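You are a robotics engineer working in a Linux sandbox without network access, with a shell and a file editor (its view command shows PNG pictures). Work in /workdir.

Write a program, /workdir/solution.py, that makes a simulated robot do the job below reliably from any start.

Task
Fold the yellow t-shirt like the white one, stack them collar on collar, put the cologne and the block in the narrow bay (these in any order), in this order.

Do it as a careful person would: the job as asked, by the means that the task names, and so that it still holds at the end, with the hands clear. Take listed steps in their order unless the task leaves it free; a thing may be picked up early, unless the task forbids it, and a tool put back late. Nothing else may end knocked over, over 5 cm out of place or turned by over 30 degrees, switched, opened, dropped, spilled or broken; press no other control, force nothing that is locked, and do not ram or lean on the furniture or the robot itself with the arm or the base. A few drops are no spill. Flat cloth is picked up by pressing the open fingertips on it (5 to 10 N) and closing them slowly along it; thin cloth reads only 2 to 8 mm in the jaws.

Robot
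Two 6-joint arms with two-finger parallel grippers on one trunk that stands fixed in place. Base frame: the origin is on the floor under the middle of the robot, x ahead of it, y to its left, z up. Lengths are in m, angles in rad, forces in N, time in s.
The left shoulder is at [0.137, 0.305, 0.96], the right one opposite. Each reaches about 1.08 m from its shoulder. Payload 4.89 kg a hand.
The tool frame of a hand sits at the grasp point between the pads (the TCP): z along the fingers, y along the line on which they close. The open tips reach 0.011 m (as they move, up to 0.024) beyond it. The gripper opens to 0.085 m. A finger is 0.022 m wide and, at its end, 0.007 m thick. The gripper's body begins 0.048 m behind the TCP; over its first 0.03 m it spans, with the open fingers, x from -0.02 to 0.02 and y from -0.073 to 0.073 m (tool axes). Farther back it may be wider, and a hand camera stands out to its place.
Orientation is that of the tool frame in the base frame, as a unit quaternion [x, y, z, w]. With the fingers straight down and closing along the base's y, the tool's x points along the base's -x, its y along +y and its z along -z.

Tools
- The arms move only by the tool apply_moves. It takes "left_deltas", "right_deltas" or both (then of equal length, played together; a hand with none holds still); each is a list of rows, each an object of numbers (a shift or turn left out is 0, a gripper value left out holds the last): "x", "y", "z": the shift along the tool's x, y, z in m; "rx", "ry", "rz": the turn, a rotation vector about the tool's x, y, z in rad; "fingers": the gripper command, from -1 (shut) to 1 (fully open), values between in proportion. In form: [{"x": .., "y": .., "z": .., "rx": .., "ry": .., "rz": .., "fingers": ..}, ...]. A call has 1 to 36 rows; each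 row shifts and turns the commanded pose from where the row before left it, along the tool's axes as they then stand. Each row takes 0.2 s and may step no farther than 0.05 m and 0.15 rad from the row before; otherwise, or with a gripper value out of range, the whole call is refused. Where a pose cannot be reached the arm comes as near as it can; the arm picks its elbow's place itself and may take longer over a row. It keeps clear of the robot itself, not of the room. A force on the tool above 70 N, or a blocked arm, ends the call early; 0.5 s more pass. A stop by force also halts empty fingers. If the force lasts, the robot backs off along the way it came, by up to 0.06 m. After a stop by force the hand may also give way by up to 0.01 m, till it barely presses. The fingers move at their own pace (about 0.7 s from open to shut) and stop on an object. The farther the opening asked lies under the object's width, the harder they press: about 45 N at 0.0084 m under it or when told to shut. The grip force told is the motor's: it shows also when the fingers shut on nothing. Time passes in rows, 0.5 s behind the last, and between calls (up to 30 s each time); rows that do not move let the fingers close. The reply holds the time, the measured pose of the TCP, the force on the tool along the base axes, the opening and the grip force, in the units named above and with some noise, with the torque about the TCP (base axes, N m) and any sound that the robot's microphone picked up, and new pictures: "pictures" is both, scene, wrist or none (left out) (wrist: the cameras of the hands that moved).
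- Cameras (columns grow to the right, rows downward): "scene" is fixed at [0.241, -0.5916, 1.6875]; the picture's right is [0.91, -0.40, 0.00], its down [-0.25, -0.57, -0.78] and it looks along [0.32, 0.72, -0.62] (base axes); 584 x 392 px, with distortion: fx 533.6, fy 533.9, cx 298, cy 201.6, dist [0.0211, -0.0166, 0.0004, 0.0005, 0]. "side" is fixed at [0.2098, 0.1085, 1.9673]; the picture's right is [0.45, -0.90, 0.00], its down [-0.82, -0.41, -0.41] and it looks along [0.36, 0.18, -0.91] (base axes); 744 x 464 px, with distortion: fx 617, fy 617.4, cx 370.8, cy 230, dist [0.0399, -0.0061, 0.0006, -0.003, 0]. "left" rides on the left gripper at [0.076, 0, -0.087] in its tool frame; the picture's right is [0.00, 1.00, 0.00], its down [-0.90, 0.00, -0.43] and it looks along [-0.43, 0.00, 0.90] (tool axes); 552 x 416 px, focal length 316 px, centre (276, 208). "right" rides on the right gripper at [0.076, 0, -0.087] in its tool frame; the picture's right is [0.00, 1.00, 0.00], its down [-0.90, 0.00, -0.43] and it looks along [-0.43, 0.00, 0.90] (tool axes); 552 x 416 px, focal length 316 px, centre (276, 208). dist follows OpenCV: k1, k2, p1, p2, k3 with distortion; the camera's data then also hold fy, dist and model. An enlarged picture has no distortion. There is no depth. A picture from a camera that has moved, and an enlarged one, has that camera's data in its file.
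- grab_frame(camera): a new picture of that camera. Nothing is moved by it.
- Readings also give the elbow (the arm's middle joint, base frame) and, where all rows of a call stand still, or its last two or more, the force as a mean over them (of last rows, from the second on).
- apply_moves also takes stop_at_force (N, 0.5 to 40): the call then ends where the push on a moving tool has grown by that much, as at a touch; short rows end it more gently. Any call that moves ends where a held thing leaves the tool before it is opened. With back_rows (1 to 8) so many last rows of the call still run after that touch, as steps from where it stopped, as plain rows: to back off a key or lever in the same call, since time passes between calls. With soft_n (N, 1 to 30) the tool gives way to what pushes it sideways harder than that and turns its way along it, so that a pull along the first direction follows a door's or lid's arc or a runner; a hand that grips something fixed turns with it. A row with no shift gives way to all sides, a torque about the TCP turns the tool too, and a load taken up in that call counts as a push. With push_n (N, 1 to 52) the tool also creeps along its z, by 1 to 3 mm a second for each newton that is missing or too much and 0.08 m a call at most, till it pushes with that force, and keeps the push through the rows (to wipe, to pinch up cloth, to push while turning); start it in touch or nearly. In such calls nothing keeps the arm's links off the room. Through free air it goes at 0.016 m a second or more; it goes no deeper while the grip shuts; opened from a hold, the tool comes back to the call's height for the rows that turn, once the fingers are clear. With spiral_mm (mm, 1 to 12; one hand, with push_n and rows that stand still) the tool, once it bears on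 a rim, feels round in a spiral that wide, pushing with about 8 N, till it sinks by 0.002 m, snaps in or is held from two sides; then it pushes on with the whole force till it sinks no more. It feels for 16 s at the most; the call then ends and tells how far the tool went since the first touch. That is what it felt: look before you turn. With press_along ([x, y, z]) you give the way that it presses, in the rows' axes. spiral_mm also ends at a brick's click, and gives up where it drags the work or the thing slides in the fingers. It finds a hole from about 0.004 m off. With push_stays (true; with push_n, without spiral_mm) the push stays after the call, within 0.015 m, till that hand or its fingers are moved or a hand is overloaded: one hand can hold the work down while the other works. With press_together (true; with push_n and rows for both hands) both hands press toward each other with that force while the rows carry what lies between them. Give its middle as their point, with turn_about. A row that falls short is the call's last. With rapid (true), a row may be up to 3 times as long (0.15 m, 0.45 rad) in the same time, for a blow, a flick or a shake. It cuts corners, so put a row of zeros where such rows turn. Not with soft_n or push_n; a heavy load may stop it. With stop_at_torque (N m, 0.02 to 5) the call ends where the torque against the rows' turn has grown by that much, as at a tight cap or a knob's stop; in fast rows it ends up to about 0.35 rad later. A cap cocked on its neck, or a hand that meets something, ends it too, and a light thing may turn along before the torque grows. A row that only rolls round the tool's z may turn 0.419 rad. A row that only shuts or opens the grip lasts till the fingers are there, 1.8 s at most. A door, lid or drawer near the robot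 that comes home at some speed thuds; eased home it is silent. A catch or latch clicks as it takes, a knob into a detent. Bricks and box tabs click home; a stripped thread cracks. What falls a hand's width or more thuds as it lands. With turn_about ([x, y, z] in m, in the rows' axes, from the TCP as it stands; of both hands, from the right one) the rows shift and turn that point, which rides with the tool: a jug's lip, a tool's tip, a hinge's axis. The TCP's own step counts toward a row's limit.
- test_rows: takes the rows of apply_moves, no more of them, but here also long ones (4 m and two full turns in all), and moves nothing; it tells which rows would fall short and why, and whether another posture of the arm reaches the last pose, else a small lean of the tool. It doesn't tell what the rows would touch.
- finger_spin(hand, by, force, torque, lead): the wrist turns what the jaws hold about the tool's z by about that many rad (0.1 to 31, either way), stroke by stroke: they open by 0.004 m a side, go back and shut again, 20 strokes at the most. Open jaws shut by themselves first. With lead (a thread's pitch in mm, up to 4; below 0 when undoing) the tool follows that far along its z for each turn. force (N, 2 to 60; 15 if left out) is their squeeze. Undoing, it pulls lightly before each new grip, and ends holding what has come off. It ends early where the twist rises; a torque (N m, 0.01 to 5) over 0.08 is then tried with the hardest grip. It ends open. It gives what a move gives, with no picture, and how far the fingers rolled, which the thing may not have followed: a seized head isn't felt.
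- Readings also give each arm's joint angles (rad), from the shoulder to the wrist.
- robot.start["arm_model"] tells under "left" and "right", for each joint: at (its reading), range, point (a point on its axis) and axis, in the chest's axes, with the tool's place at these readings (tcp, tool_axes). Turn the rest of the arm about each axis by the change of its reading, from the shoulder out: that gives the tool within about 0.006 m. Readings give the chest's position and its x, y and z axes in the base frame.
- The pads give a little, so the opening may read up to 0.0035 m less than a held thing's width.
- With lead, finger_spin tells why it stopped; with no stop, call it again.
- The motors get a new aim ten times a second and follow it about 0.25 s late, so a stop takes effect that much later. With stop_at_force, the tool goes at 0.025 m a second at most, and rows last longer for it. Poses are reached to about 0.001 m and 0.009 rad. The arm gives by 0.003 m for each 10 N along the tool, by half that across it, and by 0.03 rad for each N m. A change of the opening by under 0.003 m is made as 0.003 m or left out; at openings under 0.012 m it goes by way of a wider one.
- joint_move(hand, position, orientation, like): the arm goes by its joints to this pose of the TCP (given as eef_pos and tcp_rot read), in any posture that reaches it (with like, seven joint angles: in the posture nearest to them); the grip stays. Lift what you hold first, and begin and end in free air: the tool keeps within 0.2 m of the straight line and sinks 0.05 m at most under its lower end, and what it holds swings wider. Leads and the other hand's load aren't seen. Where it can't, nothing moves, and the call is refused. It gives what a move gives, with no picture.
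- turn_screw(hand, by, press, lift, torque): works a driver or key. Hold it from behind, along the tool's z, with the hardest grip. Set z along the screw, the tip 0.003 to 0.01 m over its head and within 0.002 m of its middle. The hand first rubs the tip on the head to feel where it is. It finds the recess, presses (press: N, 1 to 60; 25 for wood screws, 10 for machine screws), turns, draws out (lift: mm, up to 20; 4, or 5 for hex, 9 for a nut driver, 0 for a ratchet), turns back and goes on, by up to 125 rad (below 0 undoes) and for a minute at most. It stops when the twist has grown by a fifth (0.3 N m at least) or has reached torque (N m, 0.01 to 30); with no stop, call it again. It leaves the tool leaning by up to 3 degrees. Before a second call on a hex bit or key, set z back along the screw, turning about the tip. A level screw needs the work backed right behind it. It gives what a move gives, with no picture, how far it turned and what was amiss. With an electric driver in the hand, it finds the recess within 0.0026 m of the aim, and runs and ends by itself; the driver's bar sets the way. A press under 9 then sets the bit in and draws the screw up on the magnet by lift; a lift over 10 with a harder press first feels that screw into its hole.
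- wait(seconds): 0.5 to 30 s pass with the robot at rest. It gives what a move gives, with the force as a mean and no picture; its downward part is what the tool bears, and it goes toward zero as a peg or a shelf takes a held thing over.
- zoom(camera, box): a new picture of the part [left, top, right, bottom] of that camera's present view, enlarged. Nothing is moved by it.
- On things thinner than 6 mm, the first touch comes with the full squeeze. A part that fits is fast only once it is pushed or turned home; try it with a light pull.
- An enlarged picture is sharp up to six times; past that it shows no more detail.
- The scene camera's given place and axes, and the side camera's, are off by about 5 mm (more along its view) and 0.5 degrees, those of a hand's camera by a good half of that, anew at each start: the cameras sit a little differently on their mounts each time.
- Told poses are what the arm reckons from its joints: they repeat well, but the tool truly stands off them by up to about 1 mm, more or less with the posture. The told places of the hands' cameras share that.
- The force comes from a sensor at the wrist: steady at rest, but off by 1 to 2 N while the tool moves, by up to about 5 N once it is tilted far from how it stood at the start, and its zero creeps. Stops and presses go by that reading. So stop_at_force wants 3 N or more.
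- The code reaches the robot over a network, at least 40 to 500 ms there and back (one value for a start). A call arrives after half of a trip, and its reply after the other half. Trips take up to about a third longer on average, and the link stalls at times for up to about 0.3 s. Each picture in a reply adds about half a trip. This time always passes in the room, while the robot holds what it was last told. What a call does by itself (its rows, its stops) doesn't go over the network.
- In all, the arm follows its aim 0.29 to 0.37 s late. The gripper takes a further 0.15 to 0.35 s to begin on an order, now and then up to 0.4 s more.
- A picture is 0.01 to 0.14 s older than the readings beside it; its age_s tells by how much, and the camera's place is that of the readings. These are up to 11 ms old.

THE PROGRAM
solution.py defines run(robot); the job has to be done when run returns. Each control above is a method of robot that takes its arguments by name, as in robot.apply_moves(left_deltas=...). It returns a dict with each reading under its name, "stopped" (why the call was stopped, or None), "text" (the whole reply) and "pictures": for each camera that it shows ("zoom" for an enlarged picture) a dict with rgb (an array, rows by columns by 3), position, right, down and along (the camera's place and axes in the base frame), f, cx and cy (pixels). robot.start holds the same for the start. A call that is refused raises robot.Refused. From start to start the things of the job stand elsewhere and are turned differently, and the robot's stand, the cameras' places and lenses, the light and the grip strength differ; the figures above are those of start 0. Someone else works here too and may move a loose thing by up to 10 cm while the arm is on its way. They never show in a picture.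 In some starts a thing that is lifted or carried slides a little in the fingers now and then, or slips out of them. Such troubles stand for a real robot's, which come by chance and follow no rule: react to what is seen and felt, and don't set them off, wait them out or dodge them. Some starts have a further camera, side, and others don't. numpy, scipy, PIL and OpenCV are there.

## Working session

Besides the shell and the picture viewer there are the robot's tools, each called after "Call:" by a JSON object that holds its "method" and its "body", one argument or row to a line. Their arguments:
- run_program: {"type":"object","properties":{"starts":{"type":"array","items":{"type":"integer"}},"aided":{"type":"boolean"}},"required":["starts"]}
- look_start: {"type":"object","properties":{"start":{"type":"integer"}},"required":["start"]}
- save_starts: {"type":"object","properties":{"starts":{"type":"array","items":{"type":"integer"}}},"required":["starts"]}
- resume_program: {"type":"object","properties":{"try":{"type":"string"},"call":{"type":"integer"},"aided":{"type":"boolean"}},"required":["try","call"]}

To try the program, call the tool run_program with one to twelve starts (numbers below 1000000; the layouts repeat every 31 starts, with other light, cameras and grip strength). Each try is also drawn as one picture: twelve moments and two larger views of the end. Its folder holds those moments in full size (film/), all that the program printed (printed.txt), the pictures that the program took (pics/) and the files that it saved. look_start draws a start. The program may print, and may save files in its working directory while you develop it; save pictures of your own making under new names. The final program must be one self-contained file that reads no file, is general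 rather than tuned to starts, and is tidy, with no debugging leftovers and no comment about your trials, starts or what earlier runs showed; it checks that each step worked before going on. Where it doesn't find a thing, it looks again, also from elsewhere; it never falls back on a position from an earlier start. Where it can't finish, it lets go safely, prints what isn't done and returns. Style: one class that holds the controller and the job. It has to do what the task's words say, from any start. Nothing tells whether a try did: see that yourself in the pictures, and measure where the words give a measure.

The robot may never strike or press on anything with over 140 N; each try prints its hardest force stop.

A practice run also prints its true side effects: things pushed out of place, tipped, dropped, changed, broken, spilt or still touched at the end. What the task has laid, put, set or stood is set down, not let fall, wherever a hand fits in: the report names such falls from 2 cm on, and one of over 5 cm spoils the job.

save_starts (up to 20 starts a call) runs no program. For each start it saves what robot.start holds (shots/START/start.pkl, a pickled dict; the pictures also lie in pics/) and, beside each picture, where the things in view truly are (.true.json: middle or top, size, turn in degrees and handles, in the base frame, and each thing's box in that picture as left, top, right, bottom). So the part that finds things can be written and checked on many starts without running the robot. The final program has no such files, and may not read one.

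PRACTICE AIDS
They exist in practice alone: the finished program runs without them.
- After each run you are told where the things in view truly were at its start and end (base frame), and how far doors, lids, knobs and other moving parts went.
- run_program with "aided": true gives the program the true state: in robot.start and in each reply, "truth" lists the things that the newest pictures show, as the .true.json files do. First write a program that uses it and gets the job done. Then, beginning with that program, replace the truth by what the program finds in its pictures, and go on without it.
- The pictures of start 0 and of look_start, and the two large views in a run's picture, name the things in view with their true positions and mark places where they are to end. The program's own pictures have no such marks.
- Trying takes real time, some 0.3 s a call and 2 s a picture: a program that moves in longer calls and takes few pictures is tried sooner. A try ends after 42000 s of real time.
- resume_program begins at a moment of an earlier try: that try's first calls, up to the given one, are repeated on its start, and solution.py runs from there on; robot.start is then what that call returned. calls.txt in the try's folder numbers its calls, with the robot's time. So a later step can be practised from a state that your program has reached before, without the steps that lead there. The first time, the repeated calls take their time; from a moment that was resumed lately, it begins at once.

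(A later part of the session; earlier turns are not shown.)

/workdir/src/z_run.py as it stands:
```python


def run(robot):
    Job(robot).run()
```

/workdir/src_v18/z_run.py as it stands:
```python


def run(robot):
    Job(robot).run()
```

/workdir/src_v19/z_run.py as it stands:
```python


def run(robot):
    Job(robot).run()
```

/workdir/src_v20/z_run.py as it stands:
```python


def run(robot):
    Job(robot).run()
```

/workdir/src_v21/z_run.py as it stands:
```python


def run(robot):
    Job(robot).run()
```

View /workdir/view/023.png

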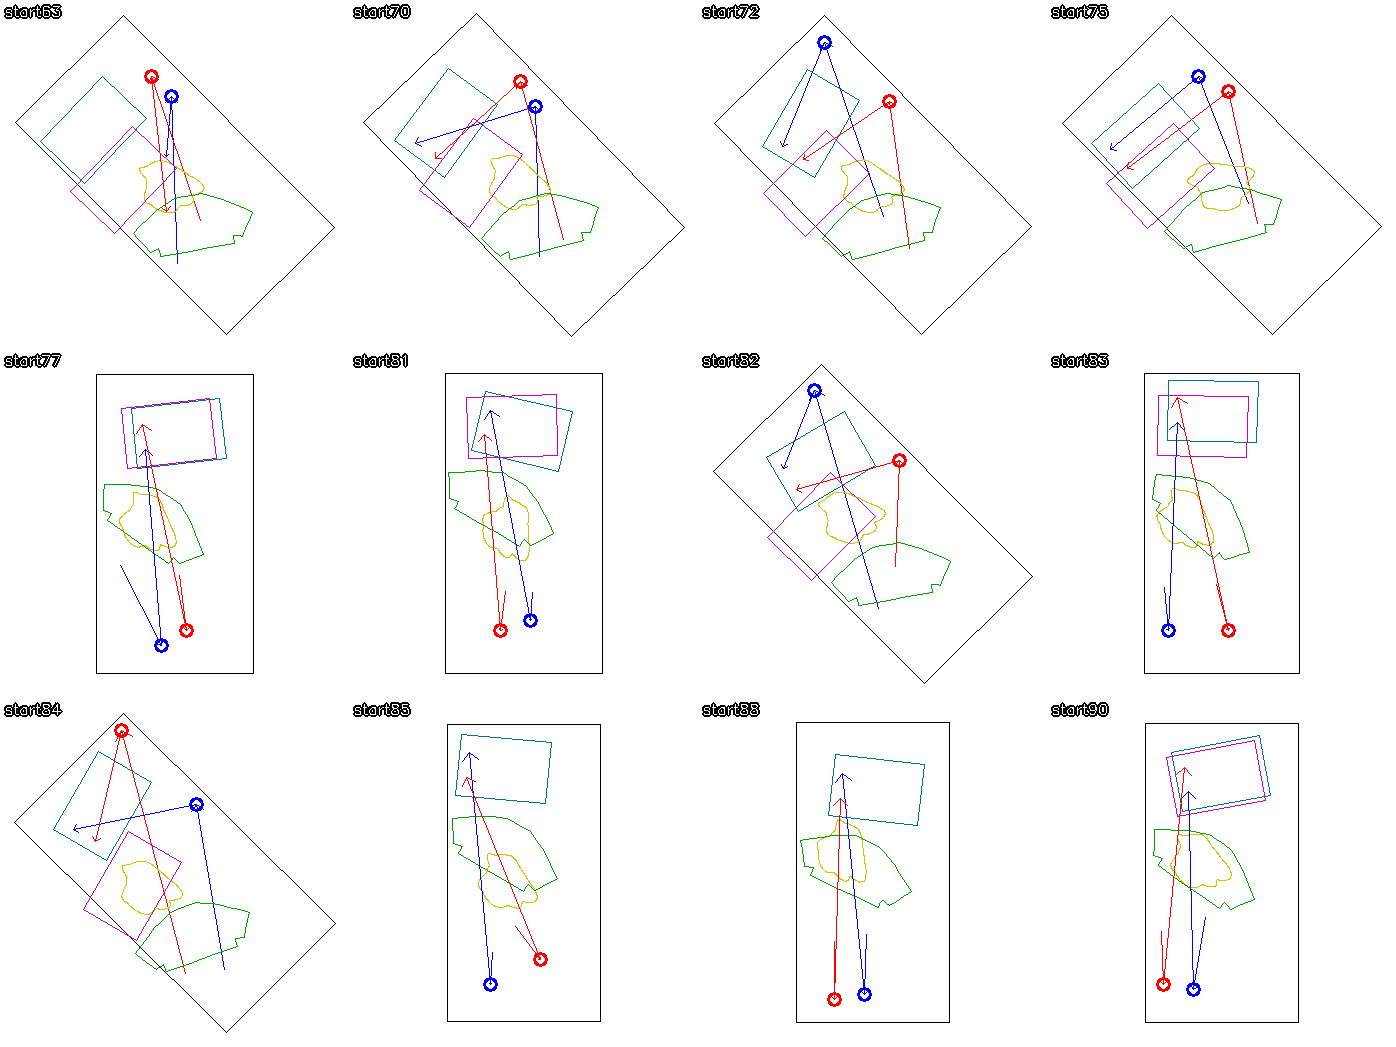

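Call:
{"method": "run_program", "body": {
  "starts": [1000,1001,1002,1003,1004,1005,1006,1007,1008,1009,1010,1011],
  "aided": false
}}

```text
start 1000: the program ran to its end; ended at 553 s after 233 calls; force stops 0; side effects: none; picture: runs/024_start1000/film.png
truly, at the start (base frame, m): yellow t-shirt middle [0.721, 0.463, 0.766], its own corners (two of the hem, then the upper outer ends) [[0.74, 0.467, 0.741], [0.68, 0.498, 0.741], [0.643, 0.517, 0.745], [0.816, 0.436, 0.741]], the middle of its top edge [0.66, 0.56, 0.741], 24% lying open; cologne middle [0.811, 0.172, 0.785], turned -75.0 degrees; narrow bay top [0.354, 0.591, 0.744], turned 54.0 degrees; block middle [0.906, 0.237, 0.76], turned -178.0 degrees; toy car middle [0.544, -0.559, 0.831], turned -126.0 degrees; teal gift tray middle [0.437, 0.704, 0.757], turned -36.0 degrees; folded white t-shirt middle [0.459, 0.734, 0.754], turned -36.0 degrees; box lid middle [0.389, -0.714, 0.897], turned -135.0 degrees; ball of jute twine middle [0.7, -0.403, 0.837], turned -117.0 degrees; gift box middle [0.389, -0.714, 0.848], turned -135.0 degrees
truly, at the end (base frame, m): yellow t-shirt middle [0.455, 0.721, 0.777], its own corners (two of the hem, then the upper outer ends) [[0.492, 0.787, 0.767], [0.529, 0.772, 0.768], [0.436, 0.774, 0.766], [0.485, 0.724, 0.772]], the middle of its top edge [0.521, 0.815, 0.766], 29% lying open; cologne middle [0.316, 0.616, 0.789], turned -26.0 degrees; narrow bay top [0.355, 0.589, 0.744], turned 54.0 degrees; block middle [0.414, 0.546, 0.764], turned -126.0 degrees; toy car middle [0.544, -0.559, 0.831], turned -126.0 degrees; box lid middle [0.389, -0.714, 0.897], turned -135.0 degrees; ball of jute twine middle [0.7, -0.403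, 0.837], turned -117.0 degrees; gift box middle [0.389, -0.714, 0.848], turned -135.0 degrees; teal gift tray middle [0.438, 0.702, 0.757], turned -36.0 degrees; folded white t-shirt middle [0.461, 0.73, 0.754], turned -37.0 degrees
  16.8 s: the table is 0.740 m high
  26.6 s: moving the cologne aside
  63.8 s: moving the block aside
  95.5 s: hanging the shirt by two corners
 116.9 s: the shirt hangs 0.35 m wide
 134.5 s: the shirt is flat; its worst fault (sides) is 13.7 times the allowance
 134.5 s: hanging the shirt by its shoulders
 156.7 s: the shirt hangs 0.35 m wide
 174.6 s: hanging the shirt by two corners
 196.9 s: the shirt hangs 0.27 m wide
 213.6 s: hanging the shirt by its hem
 213.6 s: pulling the shirt within reach of both hands
 232.6 s: hanging the shirt by its hem
 264.1 s: the shirt hangs 0.28 m wide
 284.5 s: the shirt is flat; its worst fault (sides) is 1.2 times the allowance
 284.5 s: hanging the shirt by its shoulders
 305.3 s: the shirt hangs 0.29 m wide
 321.6 s: the shirt is flat; its worst fault (top) is 0.6 times the allowance
 321.6 s: folding the shirt in two
 345.1 s: the shirt hangs 0.29 m wide
 359.6 s: the shirt is halved; its worst fault (top) is 0.3 times the allowance
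 367.1 s: sliding the tray
 386.3 s: the shirt is halved; its worst fault (top) is 0.3 times the allowance
 389.5 s: folding the sides under and laying the shirt on the white one
 406.3 s: the jaws hold 8.4 and 4.8 mm of cloth
 464.9 s: the shirt is folded; its worst fault (collar) is 0.3 times the allowance
 466.4 s: sliding the tray
 488.1 s: putting the cologne into the bay
 521.6 s: putting the block into the bay
 553.3 s: the job is done

start 1001: the program ran to its end; ended at 528 s after 193 calls; force stops 0; side effects: none; picture: runs/024_start1001/film.png
truly, at the start (base frame, m): yellow t-shirt middle [0.839, -0.382, 0.766], its own corners (two of the hem, then the upper outer ends) [[0.858, -0.378, 0.741], [0.798, -0.347, 0.741], [0.76, -0.329, 0.745], [0.934, -0.408, 0.741]], the middle of its top edge [0.777, -0.285, 0.741], 24% lying open; cologne middle [1.01, -0.535, 0.785], turned -94.0 degrees; narrow bay top [0.462, -0.187, 0.744], turned 52.0 degrees; block middle [0.901, -0.519, 0.76], turned -46.0 degrees; folded white t-shirt middle [0.57, -0.046, 0.754], turned -38.0 degrees; teal gift tray middle [0.547, -0.075, 0.757], turned -38.0 degrees
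truly, at the end (base frame, m): yellow t-shirt middle [0.561, -0.058, 0.777], its own corners (two of the hem, then the upper outer ends) [[0.594, 0.03, 0.766], [0.61, 0.009, 0.766], [0.521, -0.005, 0.766], [0.596, -0.028, 0.774]], the middle of its top edge [0.64, 0.023, 0.767], 27% lying open; cologne middle [0.422, -0.159, 0.789], turned -26.0 degrees; narrow bay top [0.462, -0.187, 0.744], turned 52.0 degrees; block middle [0.518, -0.228, 0.764], turned 52.0 degrees
  19.7 s: the table is 0.741 m high
  26.9 s: moving the cologne aside
  65.6 s: moving the block aside
 108.0 s: hanging the shirt by two corners
 108.0 s: pulling the shirt within reach of both hands
 127.7 s: hanging the shirt by two corners
 153.6 s: the shirt hangs 0.36 m wide
 170.9 s: hanging the shirt by two corners
 197.2 s: the shirt hangs 0.33 m wide
 217.4 s: hanging the shirt by its shoulders
 241.4 s: the shirt hangs 0.27 m wide
 260.7 s: the shirt is flat; its worst fault (top) is 2.6 times the allowance
 260.7 s: hanging the shirt by its hem
 283.8 s: the shirt hangs 0.25 m wide
 302.2 s: the shirt is flat; its worst fault (sides) is 0.6 times the allowance
 302.2 s: folding the shirt in two
 326.4 s: the shirt hangs 0.29 m wide
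 342.1 s: the shirt is halved; its worst fault (top) is 0.2 times the allowance
 345.8 s: folding the sides under and laying the shirt on the white one
 363.1 s: the jaws hold 6.7 and 6.5 mm of cloth
 434.9 s: the shirt is folded; its worst fault (middle) is 0.6 times the allowance
 443.9 s: putting the cologne into the bay
 490.6 s: putting the block into the bay
 527.4 s: the job is done

start 1002: the program ran to its end; ended at 431 s after 183 calls; force stops 0; side effects: none; picture: runs/024_start1002/film.png
truly, at the start (base frame, m): yellow t-shirt middle [0.81, 0.45, 0.766], its own corners (two of the hem, then the upper outer ends) [[0.828, 0.456, 0.741], [0.765, 0.478, 0.741], [0.725, 0.492, 0.745], [0.908, 0.436, 0.741]], the middle of its top edge [0.735, 0.537, 0.741], 24% lying open; cologne middle [0.864, 0.328, 0.785], turned -13.0 degrees; narrow bay top [0.501, 0.581, 0.744], turned 60.0 degrees; block middle [0.97, 0.199, 0.76], turned 83.0 degrees; teal gift tray middle [0.571, 0.702, 0.757], turned -30.0 degrees; folded white t-shirt middle [0.59, 0.735, 0.754], turned -30.0 degrees
truly, at the end (base frame, m): yellow t-shirt middle [0.587, 0.728, 0.778], its own corners (two of the hem, then the upper outer ends) [[0.63, 0.776, 0.774], [0.663, 0.785, 0.772], [0.578, 0.75, 0.776], [0.646, 0.727, 0.77]], the middle of its top edge [0.636, 0.827, 0.773], 27% lying open; cologne middle [0.456, 0.611, 0.789], turned -42.0 degrees; narrow bay top [0.501, 0.582, 0.744], turned 59.0 degrees; block middle [0.544, 0.561, 0.764], turned 150.0 degrees; toy car middle [0.615, -0.559, 0.831], turned -126.0 degrees; box lid middle [0.46, -0.714, 0.897], turned -135.0 degrees; gift box middle [0.46, -0.714, 0.848], turned -135.0 degrees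; ball of jute twine middle [0.771, -0.403, 0.837], turned -117.0 degrees; teal gift tray middle [0.572, 0.703, 0.757], turned -31.0 degrees
  20.0 s: the table is 0.741 m high
  25.7 s: moving the block aside
  62.2 s: moving the cologne aside
  96.4 s: hanging the shirt by two corners
  96.4 s: pulling the shirt within reach of both hands
 119.6 s: hanging the shirt by two corners
 142.4 s: the shirt hangs 0.38 m wide
 162.7 s: the shirt is flat; its worst fault (sides) is 13.5 times the allowance
 162.7 s: hanging the shirt by its shoulders
 187.0 s: the shirt hangs 0.27 m wide
 205.0 s: the shirt is flat; its worst fault (hem) is 0.9 times the allowance
 205.0 s: folding the shirt in two
 227.5 s: the shirt hangs 0.30 m wide
 243.9 s: the shirt is halved; its worst fault (top) is 0.5 times the allowance
 251.3 s: sliding the tray
 270.6 s: the shirt is halved; its worst fault (top) is 0.5 times the allowance
 273.8 s: folding the sides under and laying the shirt on the white one
 285.9 s: the jaws hold 6.8 and 4.0 mm of cloth
 346.2 s: the shirt is folded; its worst fault (collar) is 0.4 times the allowance
 347.9 s: sliding the tray
 370.4 s: putting the cologne into the bay
 400.3 s: putting the block into the bay
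 431.3 s: the job is done

start 1003: the program ran to its end; ended at 655 s after 244 calls; force stops 0; side effects: none; picture: runs/024_start1003/film.png
truly, at the start (base frame, m): yellow t-shirt middle [0.842, -0.241, 0.766], its own corners (two of the hem, then the upper outer ends) [[0.861, -0.239, 0.741], [0.806, -0.202, 0.741], [0.771, -0.178, 0.745], [0.933, -0.279, 0.741]], the middle of its top edge [0.793, -0.137, 0.741], 24% lying open; cologne middle [0.953, -0.435, 0.785], turned 93.0 degrees; narrow bay top [0.584, -0.085, 0.744], turned 55.0 degrees; block middle [1.069, -0.543, 0.76], turned -117.0 degrees; folded white t-shirt middle [0.685, 0.061, 0.754], turned -35.0 degrees; teal gift tray middle [0.664, 0.03, 0.757], turned -35.0 degrees
truly, at the end (base frame, m): yellow t-shirt middle [0.689, 0.058, 0.776], its own corners (two of the hem, then the upper outer ends) [[0.695, 0.143, 0.774], [0.754, 0.125, 0.766], [0.681, 0.128, 0.766], [0.696, 0.055, 0.785]], the middle of its top edge [0.747, 0.145, 0.773], 27% lying open; cologne middle [0.542, -0.053, 0.789], turned 154.0 degrees; narrow bay top [0.584, -0.083, 0.744], turned 56.0 degrees; block middle [0.626, -0.108, 0.764], turned -125.0 degrees
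  26.0 s: the table is 0.740 m high
  50.4 s: sliding the tray
  75.0 s: moving the block aside
 113.7 s: hanging the shirt by two corners
 136.3 s: the shirt hangs 0.37 m wide
 156.8 s: the shirt is flat; its worst fault (sides) is 14.3 times the allowance
 156.8 s: hanging the shirt by its shoulders
 180.6 s: the shirt hangs 0.36 m wide
 198.2 s: hanging the shirt by two corners
 221.2 s: the shirt hangs 0.30 m wide
 236.2 s: hanging the shirt by two corners
 259.1 s: the shirt hangs 0.49 m wide
 277.1 s: hanging the shirt by its shoulders
 299.6 s: the shirt hangs 0.29 m wide
 317.2 s: hanging the shirt by its shoulders
 338.7 s: the shirt hangs 0.29 m wide
 356.5 s: hanging the shirt by its hem
 378.7 s: the shirt hangs 0.24 m wide
 398.0 s: the shirt is flat; its worst fault (hem) is 0.3 times the allowance
 398.0 s: folding the shirt in two
 423.7 s: the shirt hangs 0.29 m wide
 439.9 s: the shirt is halved; its worst fault (top) is 0.1 times the allowance
 446.9 s: folding the sides under and laying the shirt on the white one
 464.3 s: the jaws hold 7.2 and 2.4 mm of cloth
 529.5 s: the shirt is folded; its worst fault (middle) is 0.6 times the allowance
 531.2 s: sliding the tray
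 569.6 s: putting the cologne into the bay
 615.0 s: putting the block into the bay
 654.5 s: the job is done

start 1004: the program ran to its end; ended at 455 s after 172 calls; force stops 0; side effects: none; picture: runs/024_start1004/film.png
truly, at the start (base frame, m): yellow t-shirt middle [0.754, -0.282, 0.766], its own corners (two of the hem, then the upper outer ends) [[0.768, -0.269, 0.741], [0.701, -0.272, 0.741], [0.659, -0.275, 0.745], [0.849, -0.257, 0.741]], the middle of its top edge [0.652, -0.229, 0.741], 24% lying open; cologne middle [0.812, -0.451, 0.785], turned -12.0 degrees; narrow bay top [0.48, -0.101, 0.744], turned 60.0 degrees; block middle [1.016, -0.529, 0.76], turned 67.0 degrees; folded white t-shirt middle [0.568, 0.054, 0.754], turned -30.0 degrees; teal gift tray middle [0.549, 0.021, 0.757], turned -30.0 degrees
truly, at the end (base frame, m): yellow t-shirt middle [0.563, 0.048, 0.776], its own corners (two of the hem, then the upper outer ends) [[0.597, 0.151, 0.771], [0.626, 0.13, 0.766], [0.526, 0.104, 0.766], [0.581, 0.053, 0.786]], the middle of its top edge [0.612, 0.146, 0.776], 27% lying open; cologne middle [0.434, -0.077, 0.789], turned -81.0 degrees; narrow bay top [0.48, -0.101, 0.744], turned 60.0 degrees; block middle [0.522, -0.123, 0.764], turned 150.0 degrees
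  26.7 s: the table is 0.740 m high
  34.2 s: moving the block aside
  68.5 s: moving the cologne aside
 108.9 s: hanging the shirt by two corners
 131.8 s: the shirt hangs 0.36 m wide
 153.8 s: the shirt is flat; its worst fault (sides) is 14.8 times the allowance
 153.8 s: hanging the shirt by its shoulders
 178.9 s: the shirt hangs 0.22 m wide
 197.0 s: the shirt is flat; its worst fault (chest) is 3.2 times the allowance
 197.0 s: hanging the shirt by its hem
 224.3 s: the shirt hangs 0.26 m wide
 243.1 s: the shirt is flat; its worst fault (top) is 0.7 times the allowance
 243.1 s: folding the shirt in two
 267.0 s: the shirt hangs 0.30 m wide
 285.8 s: the shirt is halved; its worst fault (length) is 0.4 times the allowance
 293.0 s: folding the sides under and laying the shirt on the white one
 308.7 s: the jaws hold 6.7 and 5.2 mm of cloth
 367.5 s: the shirt is folded; its worst fault (middle) is 0.6 times the allowance
 372.9 s: putting the cologne into the bay
 417.0 s: putting the block into the bay
 454.9 s: the job is done

start 1005: the program ran to its end; ended at 574 s after 230 calls; force stops 0; side effects: none; picture: runs/024_start1005/film.png
truly, at the start (base frame, m): yellow t-shirt middle [0.855, 0.421, 0.766], its own corners (two of the hem, then the upper outer ends) [[0.868, 0.435, 0.741], [0.802, 0.424, 0.741], [0.76, 0.417, 0.745], [0.947, 0.455, 0.741]], the middle of its top edge [0.748, 0.462, 0.741], 24% lying open; cologne middle [0.963, 0.342, 0.785], turned -113.0 degrees; narrow bay top [0.444, 0.519, 0.744], turned 42.0 degrees; block middle [0.998, 0.259, 0.76], turned -63.0 degrees; teal gift tray middle [0.547, 0.613, 0.757], turned -48.0 degrees; folded white t-shirt middle [0.575, 0.639, 0.754], turned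 -48.0 degrees
truly, at the end (base frame, m): yellow t-shirt middle [0.586, 0.627, 0.777], its own corners (two of the hem, then the upper outer ends) [[0.666, 0.693, 0.766], [0.683, 0.68, 0.772], [0.578, 0.636, 0.774], [0.637, 0.599, 0.77]], the middle of its top edge [0.664, 0.694, 0.776], 26% lying open; cologne middle [0.414, 0.55, 0.789], turned -43.0 degrees; narrow bay top [0.447, 0.514, 0.744], turned 42.0 degrees; block middle [0.482, 0.477, 0.764], turned 42.0 degrees; toy car middle [0.65, -0.594, 0.831], turned -126.0 degrees; box lid middle [0.495, -0.75, 0.897], turned -135.0 degrees; teal gift tray middle [0.55, 0.608, 0.757], turned -48.0 degrees; gift box middle [0.495, -0.75, 0.848], turned -135.0 degrees; folded white t-shirt middle [0.589, 0.629, 0.754], turned -49.0 degrees; ball of jute twine middle [0.806, -0.439, 0.837], turned -117.0 degrees
  20.2 s: the table is 0.741 m high
  26.1 s: moving the block aside
  60.6 s: moving the cologne aside
  93.0 s: hanging the shirt by two corners
  93.0 s: pulling the shirt within reach of both hands
 110.1 s: hanging the shirt by two corners
 130.9 s: the shirt hangs 0.38 m wide
 151.6 s: the shirt is flat; its worst fault (sides) is 13.4 times the allowance
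 151.6 s: hanging the shirt by its shoulders
 175.2 s: the shirt hangs 0.24 m wide
 192.4 s: the shirt is flat; its worst fault (chest) is 2.3 times the allowance
 192.4 s: hanging the shirt by its shoulders
 214.6 s: the shirt hangs 0.22 m wide
 231.2 s: hanging the shirt by two corners
 256.1 s: the shirt hangs 0.41 m wide
 275.2 s: hanging the shirt by its hem
 298.4 s: the shirt hangs 0.26 m wide
 317.5 s: the shirt is flat; its worst fault (top) is 0.7 times the allowance
 317.5 s: folding the shirt in two
 339.9 s: the shirt hangs 0.29 m wide
 356.0 s: the shirt is halved; its worst fault (length) is 0.3 times the allowance
 363.1 s: sliding the tray
 392.8 s: the shirt is halved; its worst fault (length) is 0.3 times the allowance
 396.2 s: folding the sides under and laying the shirt on the white one
 412.5 s: the jaws hold 6.8 and 1.9 mm of cloth
 473.1 s: the shirt is folded; its worst fault (middle) is 0.8 times the allowance
 474.7 s: sliding the tray
 504.6 s: putting the cologne into the bay
 540.3 s: putting the block into the bay
 574.2 s: the job is done

start 1006: the program ran to its end; ended at 641 s after 243 calls; force stops 0; side effects: none; picture: runs/024_start1006/film.png
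truly, at the start (base frame, m): yellow t-shirt middle [0.81, 0.436, 0.766], its own corners (two of the hem, then the upper outer ends) [[0.827, 0.445, 0.741], [0.761, 0.458, 0.741], [0.72, 0.465, 0.745], [0.909, 0.436, 0.741]], the middle of its top edge [0.724, 0.512, 0.741], 24% lying open; cologne middle [0.786, 0.181, 0.785], turned -117.0 degrees; narrow bay top [0.453, 0.518, 0.744], turned 50.0 degrees; block middle [0.963, 0.098, 0.76], turned 171.0 degrees; toy car middle [0.651, -0.594, 0.831], turned -126.0 degrees; box lid middle [0.495, -0.75, 0.897], turned -135.0 degrees; gift box middle [0.495, -0.75, 0.848], turned -135.0 degrees; teal gift tray middle [0.543, 0.626, 0.757], turned -40.0 degrees; folded white t-shirt middle [0.567, 0.655, 0.754], turned -40.0 degrees; ball of jute twine middle [0.806, -0.438, 0.837], turned -117.0 degrees
truly, at the end (base frame, m): yellow t-shirt middle [0.569, 0.647, 0.777], its own corners (two of the hem, then the upper outer ends) [[0.639, 0.706, 0.766], [0.655, 0.714, 0.766], [0.569, 0.693, 0.775], [0.617, 0.624, 0.766]], the middle of its top edge [0.625, 0.74, 0.771], 27% lying open; cologne middle [0.411, 0.549, 0.789], turned -67.0 degrees; narrow bay top [0.452, 0.518, 0.744], turned 49.0 degrees; block middle [0.491, 0.486, 0.764], turned -130.0 degrees; toy car middle [0.651, -0.594, 0.831], turned -126.0 degrees; box lid middle [0.495, -0.75, 0.897], turned -135.0 degrees; teal gift tray middle [0.543, 0.624, 0.757], turned -41.0 degrees; gift box middle [0.495, -0.75, 0.848], turned -135.0 degrees; folded white t-shirt middle [0.574, 0.655, 0.754], turned -41.0 degrees; ball of jute twine middle [0.806, -0.438, 0.837], turned -117.0 degrees
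  19.5 s: the table is 0.740 m high
  26.0 s: moving the block aside
  62.6 s: moving the cologne aside
 100.7 s: hanging the shirt by two corners
 127.6 s: the shirt hangs 0.37 m wide
 147.4 s: hanging the shirt by its shoulders
 147.4 s: pulling the shirt within reach of both hands
 168.3 s: the shirt is flat; its worst fault (sides) is 13.9 times the allowance
 168.3 s: hanging the shirt by its shoulders
 191.4 s: the shirt hangs 0.24 m wide
 209.5 s: hanging the shirt by its shoulders
 209.5 s: pulling the shirt within reach of both hands
 235.2 s: hanging the shirt by its shoulders
 258.8 s: the shirt hangs 0.26 m wide
 276.7 s: the shirt is flat; its worst fault (sides) is 2.0 times the allowance
 276.7 s: hanging the shirt by its hem
 304.7 s: the shirt hangs 0.24 m wide
 324.5 s: hanging the shirt by its shoulders
 349.9 s: the shirt hangs 0.33 m wide
 370.5 s: the shirt is flat; its worst fault (top) is 1.0 times the allowance
 370.5 s: folding the shirt in two
 395.0 s: the shirt hangs 0.29 m wide
 412.4 s: the shirt is halved; its worst fault (length) is 0.2 times the allowance
 420.7 s: sliding the tray
 450.1 s: the shirt is halved; its worst fault (top) is 0.2 times the allowance
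 454.2 s: folding the sides under and laying the shirt on the white one
 470.9 s: the jaws hold 6.7 and 4.4 mm of cloth
 535.1 s: the shirt is folded; its worst fault (middle) is 0.5 times the allowance
 537.1 s: sliding the tray
 568.8 s: putting the cologne into the bay
 604.7 s: putting the block into the bay
 641.2 s: the job is done

start 1007: the program ran to its end; ended at 522 s after 201 calls; force stops 0; side effects: none; picture: runs/024_start1007/film.png
truly, at the start (base frame, m): yellow t-shirt middle [0.822, -0.236, 0.766], its own corners (two of the hem, then the upper outer ends) [[0.841, -0.24, 0.741], [0.8, -0.188, 0.741], [0.773, -0.155, 0.745], [0.897, -0.3, 0.741]], the middle of its top edge [0.807, -0.122, 0.741], 24% lying open; cologne middle [0.714, -0.401, 0.785], turned -139.0 degrees; narrow bay top [0.809, 0.116, 0.744], turned 6.0 degrees; block middle [0.95, -0.442, 0.76], turned -77.0 degrees
truly, at the end (base frame, m): yellow t-shirt middle [0.982, 0.141, 0.777], its own corners (two of the hem, then the upper outer ends) [[1.083, 0.185, 0.769], [1.066, 0.139, 0.776], [1.004, 0.164, 0.777], [1.017, 0.102, 0.766]], the middle of its top edge [1.08, 0.158, 0.781], 26% lying open; cologne middle [0.821, 0.07, 0.789], turned -110.0 degrees; narrow bay top [0.807, 0.116, 0.744], turned 7.0 degrees; block middle [0.801, 0.168, 0.764], turned -84.0 degrees
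  25.6 s: the table is 0.740 m high
  31.4 s: moving the block aside
  70.1 s: moving the cologne aside
  98.0 s: hanging the shirt by two corners
 119.7 s: the shirt hangs 0.38 m wide
 138.4 s: the shirt is flat; its worst fault (sides) is 14.2 times the allowance
 138.4 s: hanging the shirt by its shoulders
 162.1 s: the shirt hangs 0.23 m wide
 181.2 s: the shirt is flat; its worst fault (chest) is 7.3 times the allowance
 181.2 s: hanging the shirt by its hem
 205.7 s: the shirt hangs 0.29 m wide
 224.7 s: the shirt is flat; its worst fault (top) is 0.5 times the allowance
 224.7 s: folding the shirt in two
 244.1 s: the shirt hangs 0.29 m wide
 261.8 s: the shirt is halved; its worst fault (length) is 0.3 times the allowance
 273.4 s: sliding the tray
 295.5 s: the shirt is halved; its worst fault (length) is 0.3 times the allowance
 302.5 s: folding the sides under and laying the shirt on the white one
 320.5 s: the jaws hold 6.4 and 2.8 mm of cloth
 386.3 s: the shirt is folded; its worst fault (edges) is 0.7 times the allowance
 388.1 s: sliding the tray
 418.5 s: putting the cologne into the bay
 473.3 s: putting the block into the bay
 522.3 s: the job is done

start 1008: the program ran to its end; ended at 661 s after 250 calls; force stops 0; side effects: none; picture: runs/024_start1008/film.png
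truly, at the start (base frame, m): yellow t-shirt middle [0.813, -0.336, 0.766], its own corners (two of the hem, then the upper outer ends) [[0.831, -0.343, 0.741], [0.797, -0.285, 0.741], [0.775, -0.249, 0.745], [0.879, -0.409, 0.741]], the middle of its top edge [0.813, -0.221, 0.741], 24% lying open; cologne middle [0.781, -0.472, 0.785], turned 14.0 degrees; narrow bay top [0.72, 0.093, 0.744], turned 5.0 degrees; block middle [0.701, -0.556, 0.76], turned -151.0 degrees
truly, at the end (base frame, m): yellow t-shirt middle [0.881, 0.109, 0.776], its own corners (two of the hem, then the upper outer ends) [[0.993, 0.157, 0.766], [0.971, 0.054, 0.776], [0.895, 0.114, 0.773], [0.893, 0.082, 0.766]], the middle of its top edge [0.98, 0.1, 0.772], 28% lying open; cologne middle [0.71, 0.145, 0.789], turned 104.0 degrees; narrow bay top [0.718, 0.093, 0.744], turned 5.0 degrees; block middle [0.721, 0.045, 0.764], turned -175.0 degrees
  25.0 s: the table is 0.740 m high
  31.3 s: moving the block aside
  65.2 s: moving the cologne aside
  93.7 s: hanging the shirt by two corners
 115.7 s: the shirt hangs 0.37 m wide
 134.3 s: the shirt is flat; its worst fault (sides) is 13.7 times the allowance
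 134.3 s: hanging the shirt by its shoulders
 158.6 s: the shirt hangs 0.26 m wide
 180.7 s: hanging the shirt by its shoulders
 202.0 s: the shirt hangs 0.27 m wide
 219.6 s: the shirt is flat; its worst fault (sides) is 2.5 times the allowance
 219.6 s: hanging the shirt by its hem
 246.0 s: the shirt hangs 0.23 m wide
 264.8 s: the shirt is flat; its worst fault (sides) is 2.5 times the allowance
 264.8 s: hanging the shirt by its shoulders
 287.0 s: the shirt hangs 0.28 m wide
 306.4 s: hanging the shirt by its shoulders
 330.1 s: the shirt hangs 0.28 m wide
 347.6 s: the shirt is flat; its worst fault (top) is 1.2 times the allowance
 347.6 s: folding the shirt in two
 367.9 s: the shirt hangs 0.29 m wide
 387.2 s: the shirt is halved; its worst fault (length) is 0.4 times the allowance
 398.2 s: sliding the tray
 421.8 s: the shirt is halved; its worst fault (length) is 0.4 times the allowance
 429.3 s: folding the sides under and laying the shirt on the white one
 445.2 s: the jaws hold 6.8 and 6.4 mm of cloth
 527.3 s: the shirt is folded; its worst fault (size) is 0.3 times the allowance
 529.0 s: sliding the tray
 561.0 s: putting the cologne into the bay
 616.5 s: putting the block into the bay
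 660.5 s: the job is done

start 1009: the program ran to its end; ended at 860 s after 385 calls; force stops 0; side effects: child shirt on the floor; picture: runs/024_start1009/film.png
truly, at the start (base frame, m): yellow t-shirt middle [0.729, 0.511, 0.766], its own corners (two of the hem, then the upper outer ends) [[0.747, 0.519, 0.741], [0.682, 0.536, 0.741], [0.641, 0.545, 0.745], [0.828, 0.507, 0.741]], the middle of its top edge [0.647, 0.592, 0.741], 24% lying open; cologne middle [0.85, 0.201, 0.785], turned 54.0 degrees; narrow bay top [0.495, 0.654, 0.744], turned 59.0 degrees; block middle [0.883, 0.293, 0.76], turned 105.0 degrees; toy car middle [0.58, -0.523, 0.831], turned -126.0 degrees; box lid middle [0.424, -0.679, 0.897], turned -135.0 degrees; gift box middle [0.424, -0.679, 0.848], turned -135.0 degrees; ball of jute twine middle [0.735, -0.368, 0.837], turned -117.0 degrees
truly, at the end (base frame, m): yellow t-shirt middle [0.628, 0.283, 0.025], its own corners (two of the hem, then the upper outer ends) [[0.537, 0.284, 0.002], [0.602, 0.334, 0.013], [0.703, 0.196, 0.001], [0.676, 0.356, 0.001]], the middle of its top edge [0.623, 0.222, 0.001], 22% lying open; cologne middle [0.45, 0.673, 0.789], turned 114.0 degrees; narrow bay top [0.494, 0.649, 0.744], turned 58.0 degrees; block middle [0.536, 0.623, 0.764], turned 148.0 degrees; toy car middle [0.58, -0.523, 0.831], turned -126.0 degrees; box lid middle [0.424, -0.679, 0.897], turned -135.0 degrees; gift box middle [0.424, -0.679, 0.848], turned -135.0 degrees; ball of jute twine middle [0.735, -0.368, 0.837], turned -117.0 degrees
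  16.3 s: the table is 0.740 m high
  23.6 s: moving the cologne aside
  60.9 s: moving the block aside
  91.2 s: hanging the shirt by two corners
 118.0 s: the shirt hangs 0.36 m wide
 137.1 s: hanging the shirt by its shoulders
 137.1 s: pulling the shirt within reach of both hands
 160.6 s: hanging the shirt by its shoulders
 183.9 s: the shirt hangs 0.24 m wide
 201.3 s: the shirt is flat; its worst fault (chest) is 1.0 times the allowance
 201.3 s: hanging the shirt by its hem
 228.5 s: the shirt hangs 0.26 m wide
 247.2 s: the shirt is flat; its worst fault (top) is 0.5 times the allowance
 247.2 s: folding the shirt in two
 268.1 s: the shirt hangs 0.29 m wide
 282.6 s: the shirt is halved; its worst fault (top) is 0.6 times the allowance
 290.2 s: sliding the tray
 310.2 s: the shirt is halved; its worst fault (top) is 0.6 times the allowance
 313.1 s: folding the sides under and laying the shirt on the white one
 328.4 s: the jaws hold 4.8 and 5.6 mm of cloth
 390.3 s: the shirt is folded; its worst fault (chest) is 3.0 times the allowance
 390.3 s: drawing the shirt out by one corner
 424.0 s: sliding the tray
 445.7 s: hanging the shirt by two corners
 473.2 s: the shirt hangs 0.42 m wide
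 490.3 s: hanging the shirt by its shoulders
 490.3 s: pulling the shirt within reach of both hands
 510.8 s: hanging the shirt by two corners
 510.8 s: pulling the shirt within reach of both hands
 527.5 s: drawing the shirt out by one corner
 540.8 s: drawing the shirt out by one corner
 554.0 s: drawing the shirt out by one corner
 567.5 s: drawing the shirt out by one corner
 580.7 s: drawing the shirt out by one corner
 594.0 s: drawing the shirt out by one corner
 607.2 s: drawing the shirt out by one corner
 620.6 s: drawing the shirt out by one corner
 634.0 s: drawing the shirt out by one corner
 647.2 s: drawing the shirt out by one corner
 660.4 s: drawing the shirt out by one corner
 673.5 s: drawing the shirt out by one corner
 687.2 s: drawing the shirt out by one corner
 700.6 s: drawing the shirt out by one corner
 713.9 s: drawing the shirt out by one corner
 727.1 s: drawing the shirt out by one corner
 740.5 s: drawing the shirt out by one corner
 753.7 s: drawing the shirt out by one corner
 766.8 s: drawing the shirt out by one corner
 779.9 s: drawing the shirt out by one corner
 800.5 s: putting the cologne into the bay
 829.9 s: putting the block into the bay
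 860.1 s: not done: fold the yellow t-shirt and stack it on the white one

start 1010: the program ran to its end; ended at 498 s after 193 calls; force stops 0; side effects: none; picture: runs/024_start1010/film.png
truly, at the start (base frame, m): yellow t-shirt middle [0.712, 0.462, 0.766], its own corners (two of the hem, then the upper outer ends) [[0.725, 0.476, 0.741], [0.659, 0.468, 0.741], [0.617, 0.462, 0.745], [0.806, 0.494, 0.741]], the middle of its top edge [0.607, 0.508, 0.741], 24% lying open; cologne middle [0.932, 0.168, 0.785], turned -143.0 degrees; narrow bay top [0.444, 0.615, 0.744], turned 63.0 degrees; block middle [0.788, 0.115, 0.76], turned -137.0 degrees; toy car middle [0.58, -0.594, 0.831], turned -126.0 degrees; ball of jute twine middle [0.735, -0.439, 0.837], turned -117.0 degrees; gift box middle [0.424, -0.75, 0.848], turned -135.0 degrees; teal gift tray middle [0.507, 0.74, 0.757], turned -27.0 degrees; folded white t-shirt middle [0.524, 0.774, 0.754], turned -27.0 degrees
truly, at the end (base frame, m): yellow t-shirt middle [0.52, 0.76, 0.777], its own corners (two of the hem, then the upper outer ends) [[0.526, 0.84, 0.775], [0.574, 0.824, 0.766], [0.488, 0.793, 0.766], [0.55, 0.796, 0.78]], the middle of its top edge [0.564, 0.863, 0.768], 29% lying open; cologne middle [0.401, 0.636, 0.789], turned -72.0 degrees; narrow bay top [0.444, 0.615, 0.744], turned 63.0 degrees; block middle [0.491, 0.592, 0.764], turned -116.0 degrees; toy car middle [0.58, -0.594, 0.831], turned -126.0 degrees; box lid middle [0.424, -0.75, 0.897], turned -135.0 degrees; ball of jute twine middle [0.735, -0.439, 0.837], turned -117.0 degrees; gift box middle [0.424, -0.75, 0.848], turned -135.0 degrees
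  18.9 s: the table is 0.740 m high
  30.9 s: moving the cologne aside
  70.1 s: moving the block aside
 105.7 s: hanging the shirt by two corners
 129.2 s: the shirt hangs 0.38 m wide
 148.6 s: hanging the shirt by its shoulders
 173.4 s: the shirt hangs 0.24 m wide
 192.5 s: the shirt is flat; its worst fault (top) is 0.8 times the allowance
 192.5 s: folding the shirt in two
 220.7 s: the shirt hangs 0.30 m wide
 237.6 s: the shirt is halved; its worst fault (top) is 0.5 times the allowance
 246.3 s: sliding the tray
 268.9 s: the shirt is halved; its worst fault (top) is 0.5 times the allowance
 273.6 s: folding the sides under and laying the shirt on the white one
 291.1 s: the jaws hold 6.8 and 5.2 mm of cloth
 354.9 s: the shirt is folded; its worst fault (size) is 0.4 times the allowance
 356.9 s: sliding the tray
 381.5 s: putting the cologne into the bay
 423.7 s: moving the block aside
 463.5 s: putting the block into the bay
 497.4 s: the job is done

start 1011: the program ran to its end; ended at 614 s after 215 calls; force stops 0; side effects: none; picture: runs/024_start1011/film.png
truly, at the start (base frame, m): yellow t-shirt middle [0.865, -0.361, 0.766], its own corners (two of the hem, then the upper outer ends) [[0.88, -0.372, 0.741], [0.862, -0.308, 0.741], [0.85, -0.268, 0.745], [0.91, -0.449, 0.741]], the middle of its top edge [0.894, -0.25, 0.741], 24% lying open; cologne middle [0.962, -0.608, 0.785], turned 130.0 degrees; narrow bay top [0.783, 0.067, 0.744], turned -13.0 degrees; block middle [0.855, -0.606, 0.76], turned -168.0 degrees; ball of jute twine middle [0.26, -0.93, 0.837], turned -162.0 degrees; toy car middle [0.04, -0.93, 0.831], turned -171.0 degrees
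truly, at the end (base frame, m): yellow t-shirt middle [0.939, 0.023, 0.782], its own corners (two of the hem, then the upper outer ends) [[1.008, -0.032, 0.768], [1.008, -0.008, 0.769], [0.991, 0.022, 0.788], [0.944, 0.006, 0.765]], the middle of its top edge [1.06, 0.042, 0.78], 26% lying open; cologne middle [0.796, 0.113, 0.789], turned 140.0 degrees; narrow bay top [0.785, 0.066, 0.744], turned -13.0 degrees; block middle [0.771, 0.015, 0.764], turned 166.0 degrees
  22.1 s: the table is 0.740 m high
  29.8 s: moving the cologne aside
  68.7 s: moving the block aside
  95.6 s: hanging the shirt by two corners
 124.0 s: the shirt hangs 0.38 m wide
 144.3 s: the shirt is flat; its worst fault (sides) is 13.9 times the allowance
 144.3 s: hanging the shirt by its shoulders
 144.3 s: pulling the shirt within reach of both hands
 170.6 s: hanging the shirt by its shoulders
 195.9 s: the shirt hangs 0.27 m wide
 215.9 s: the shirt is flat; its worst fault (sides) is 1.0 times the allowance
 215.9 s: hanging the shirt by its hem
 241.1 s: the shirt hangs 0.26 m wide
 262.2 s: the shirt is flat; its worst fault (sides) is 0.9 times the allowance
 262.2 s: folding the shirt in two
 287.7 s: the shirt hangs 0.29 m wide
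 309.6 s: the shirt is halved; its worst fault (length) is 0.7 times the allowance
 322.9 s: sliding the tray
 349.7 s: the shirt is halved; its worst fault (length) is 0.6 times the allowance
 353.8 s: folding the sides under and laying the shirt on the white one
 372.2 s: the jaws hold 6.3 and 3.6 mm of cloth
 463.0 s: the shirt is folded; its worst fault (middle) is 0.9 times the allowance
 465.1 s: sliding the tray
 504.0 s: putting the cologne into the bay
 564.1 s: putting the block into the bay
 613.8 s: the job is done
```

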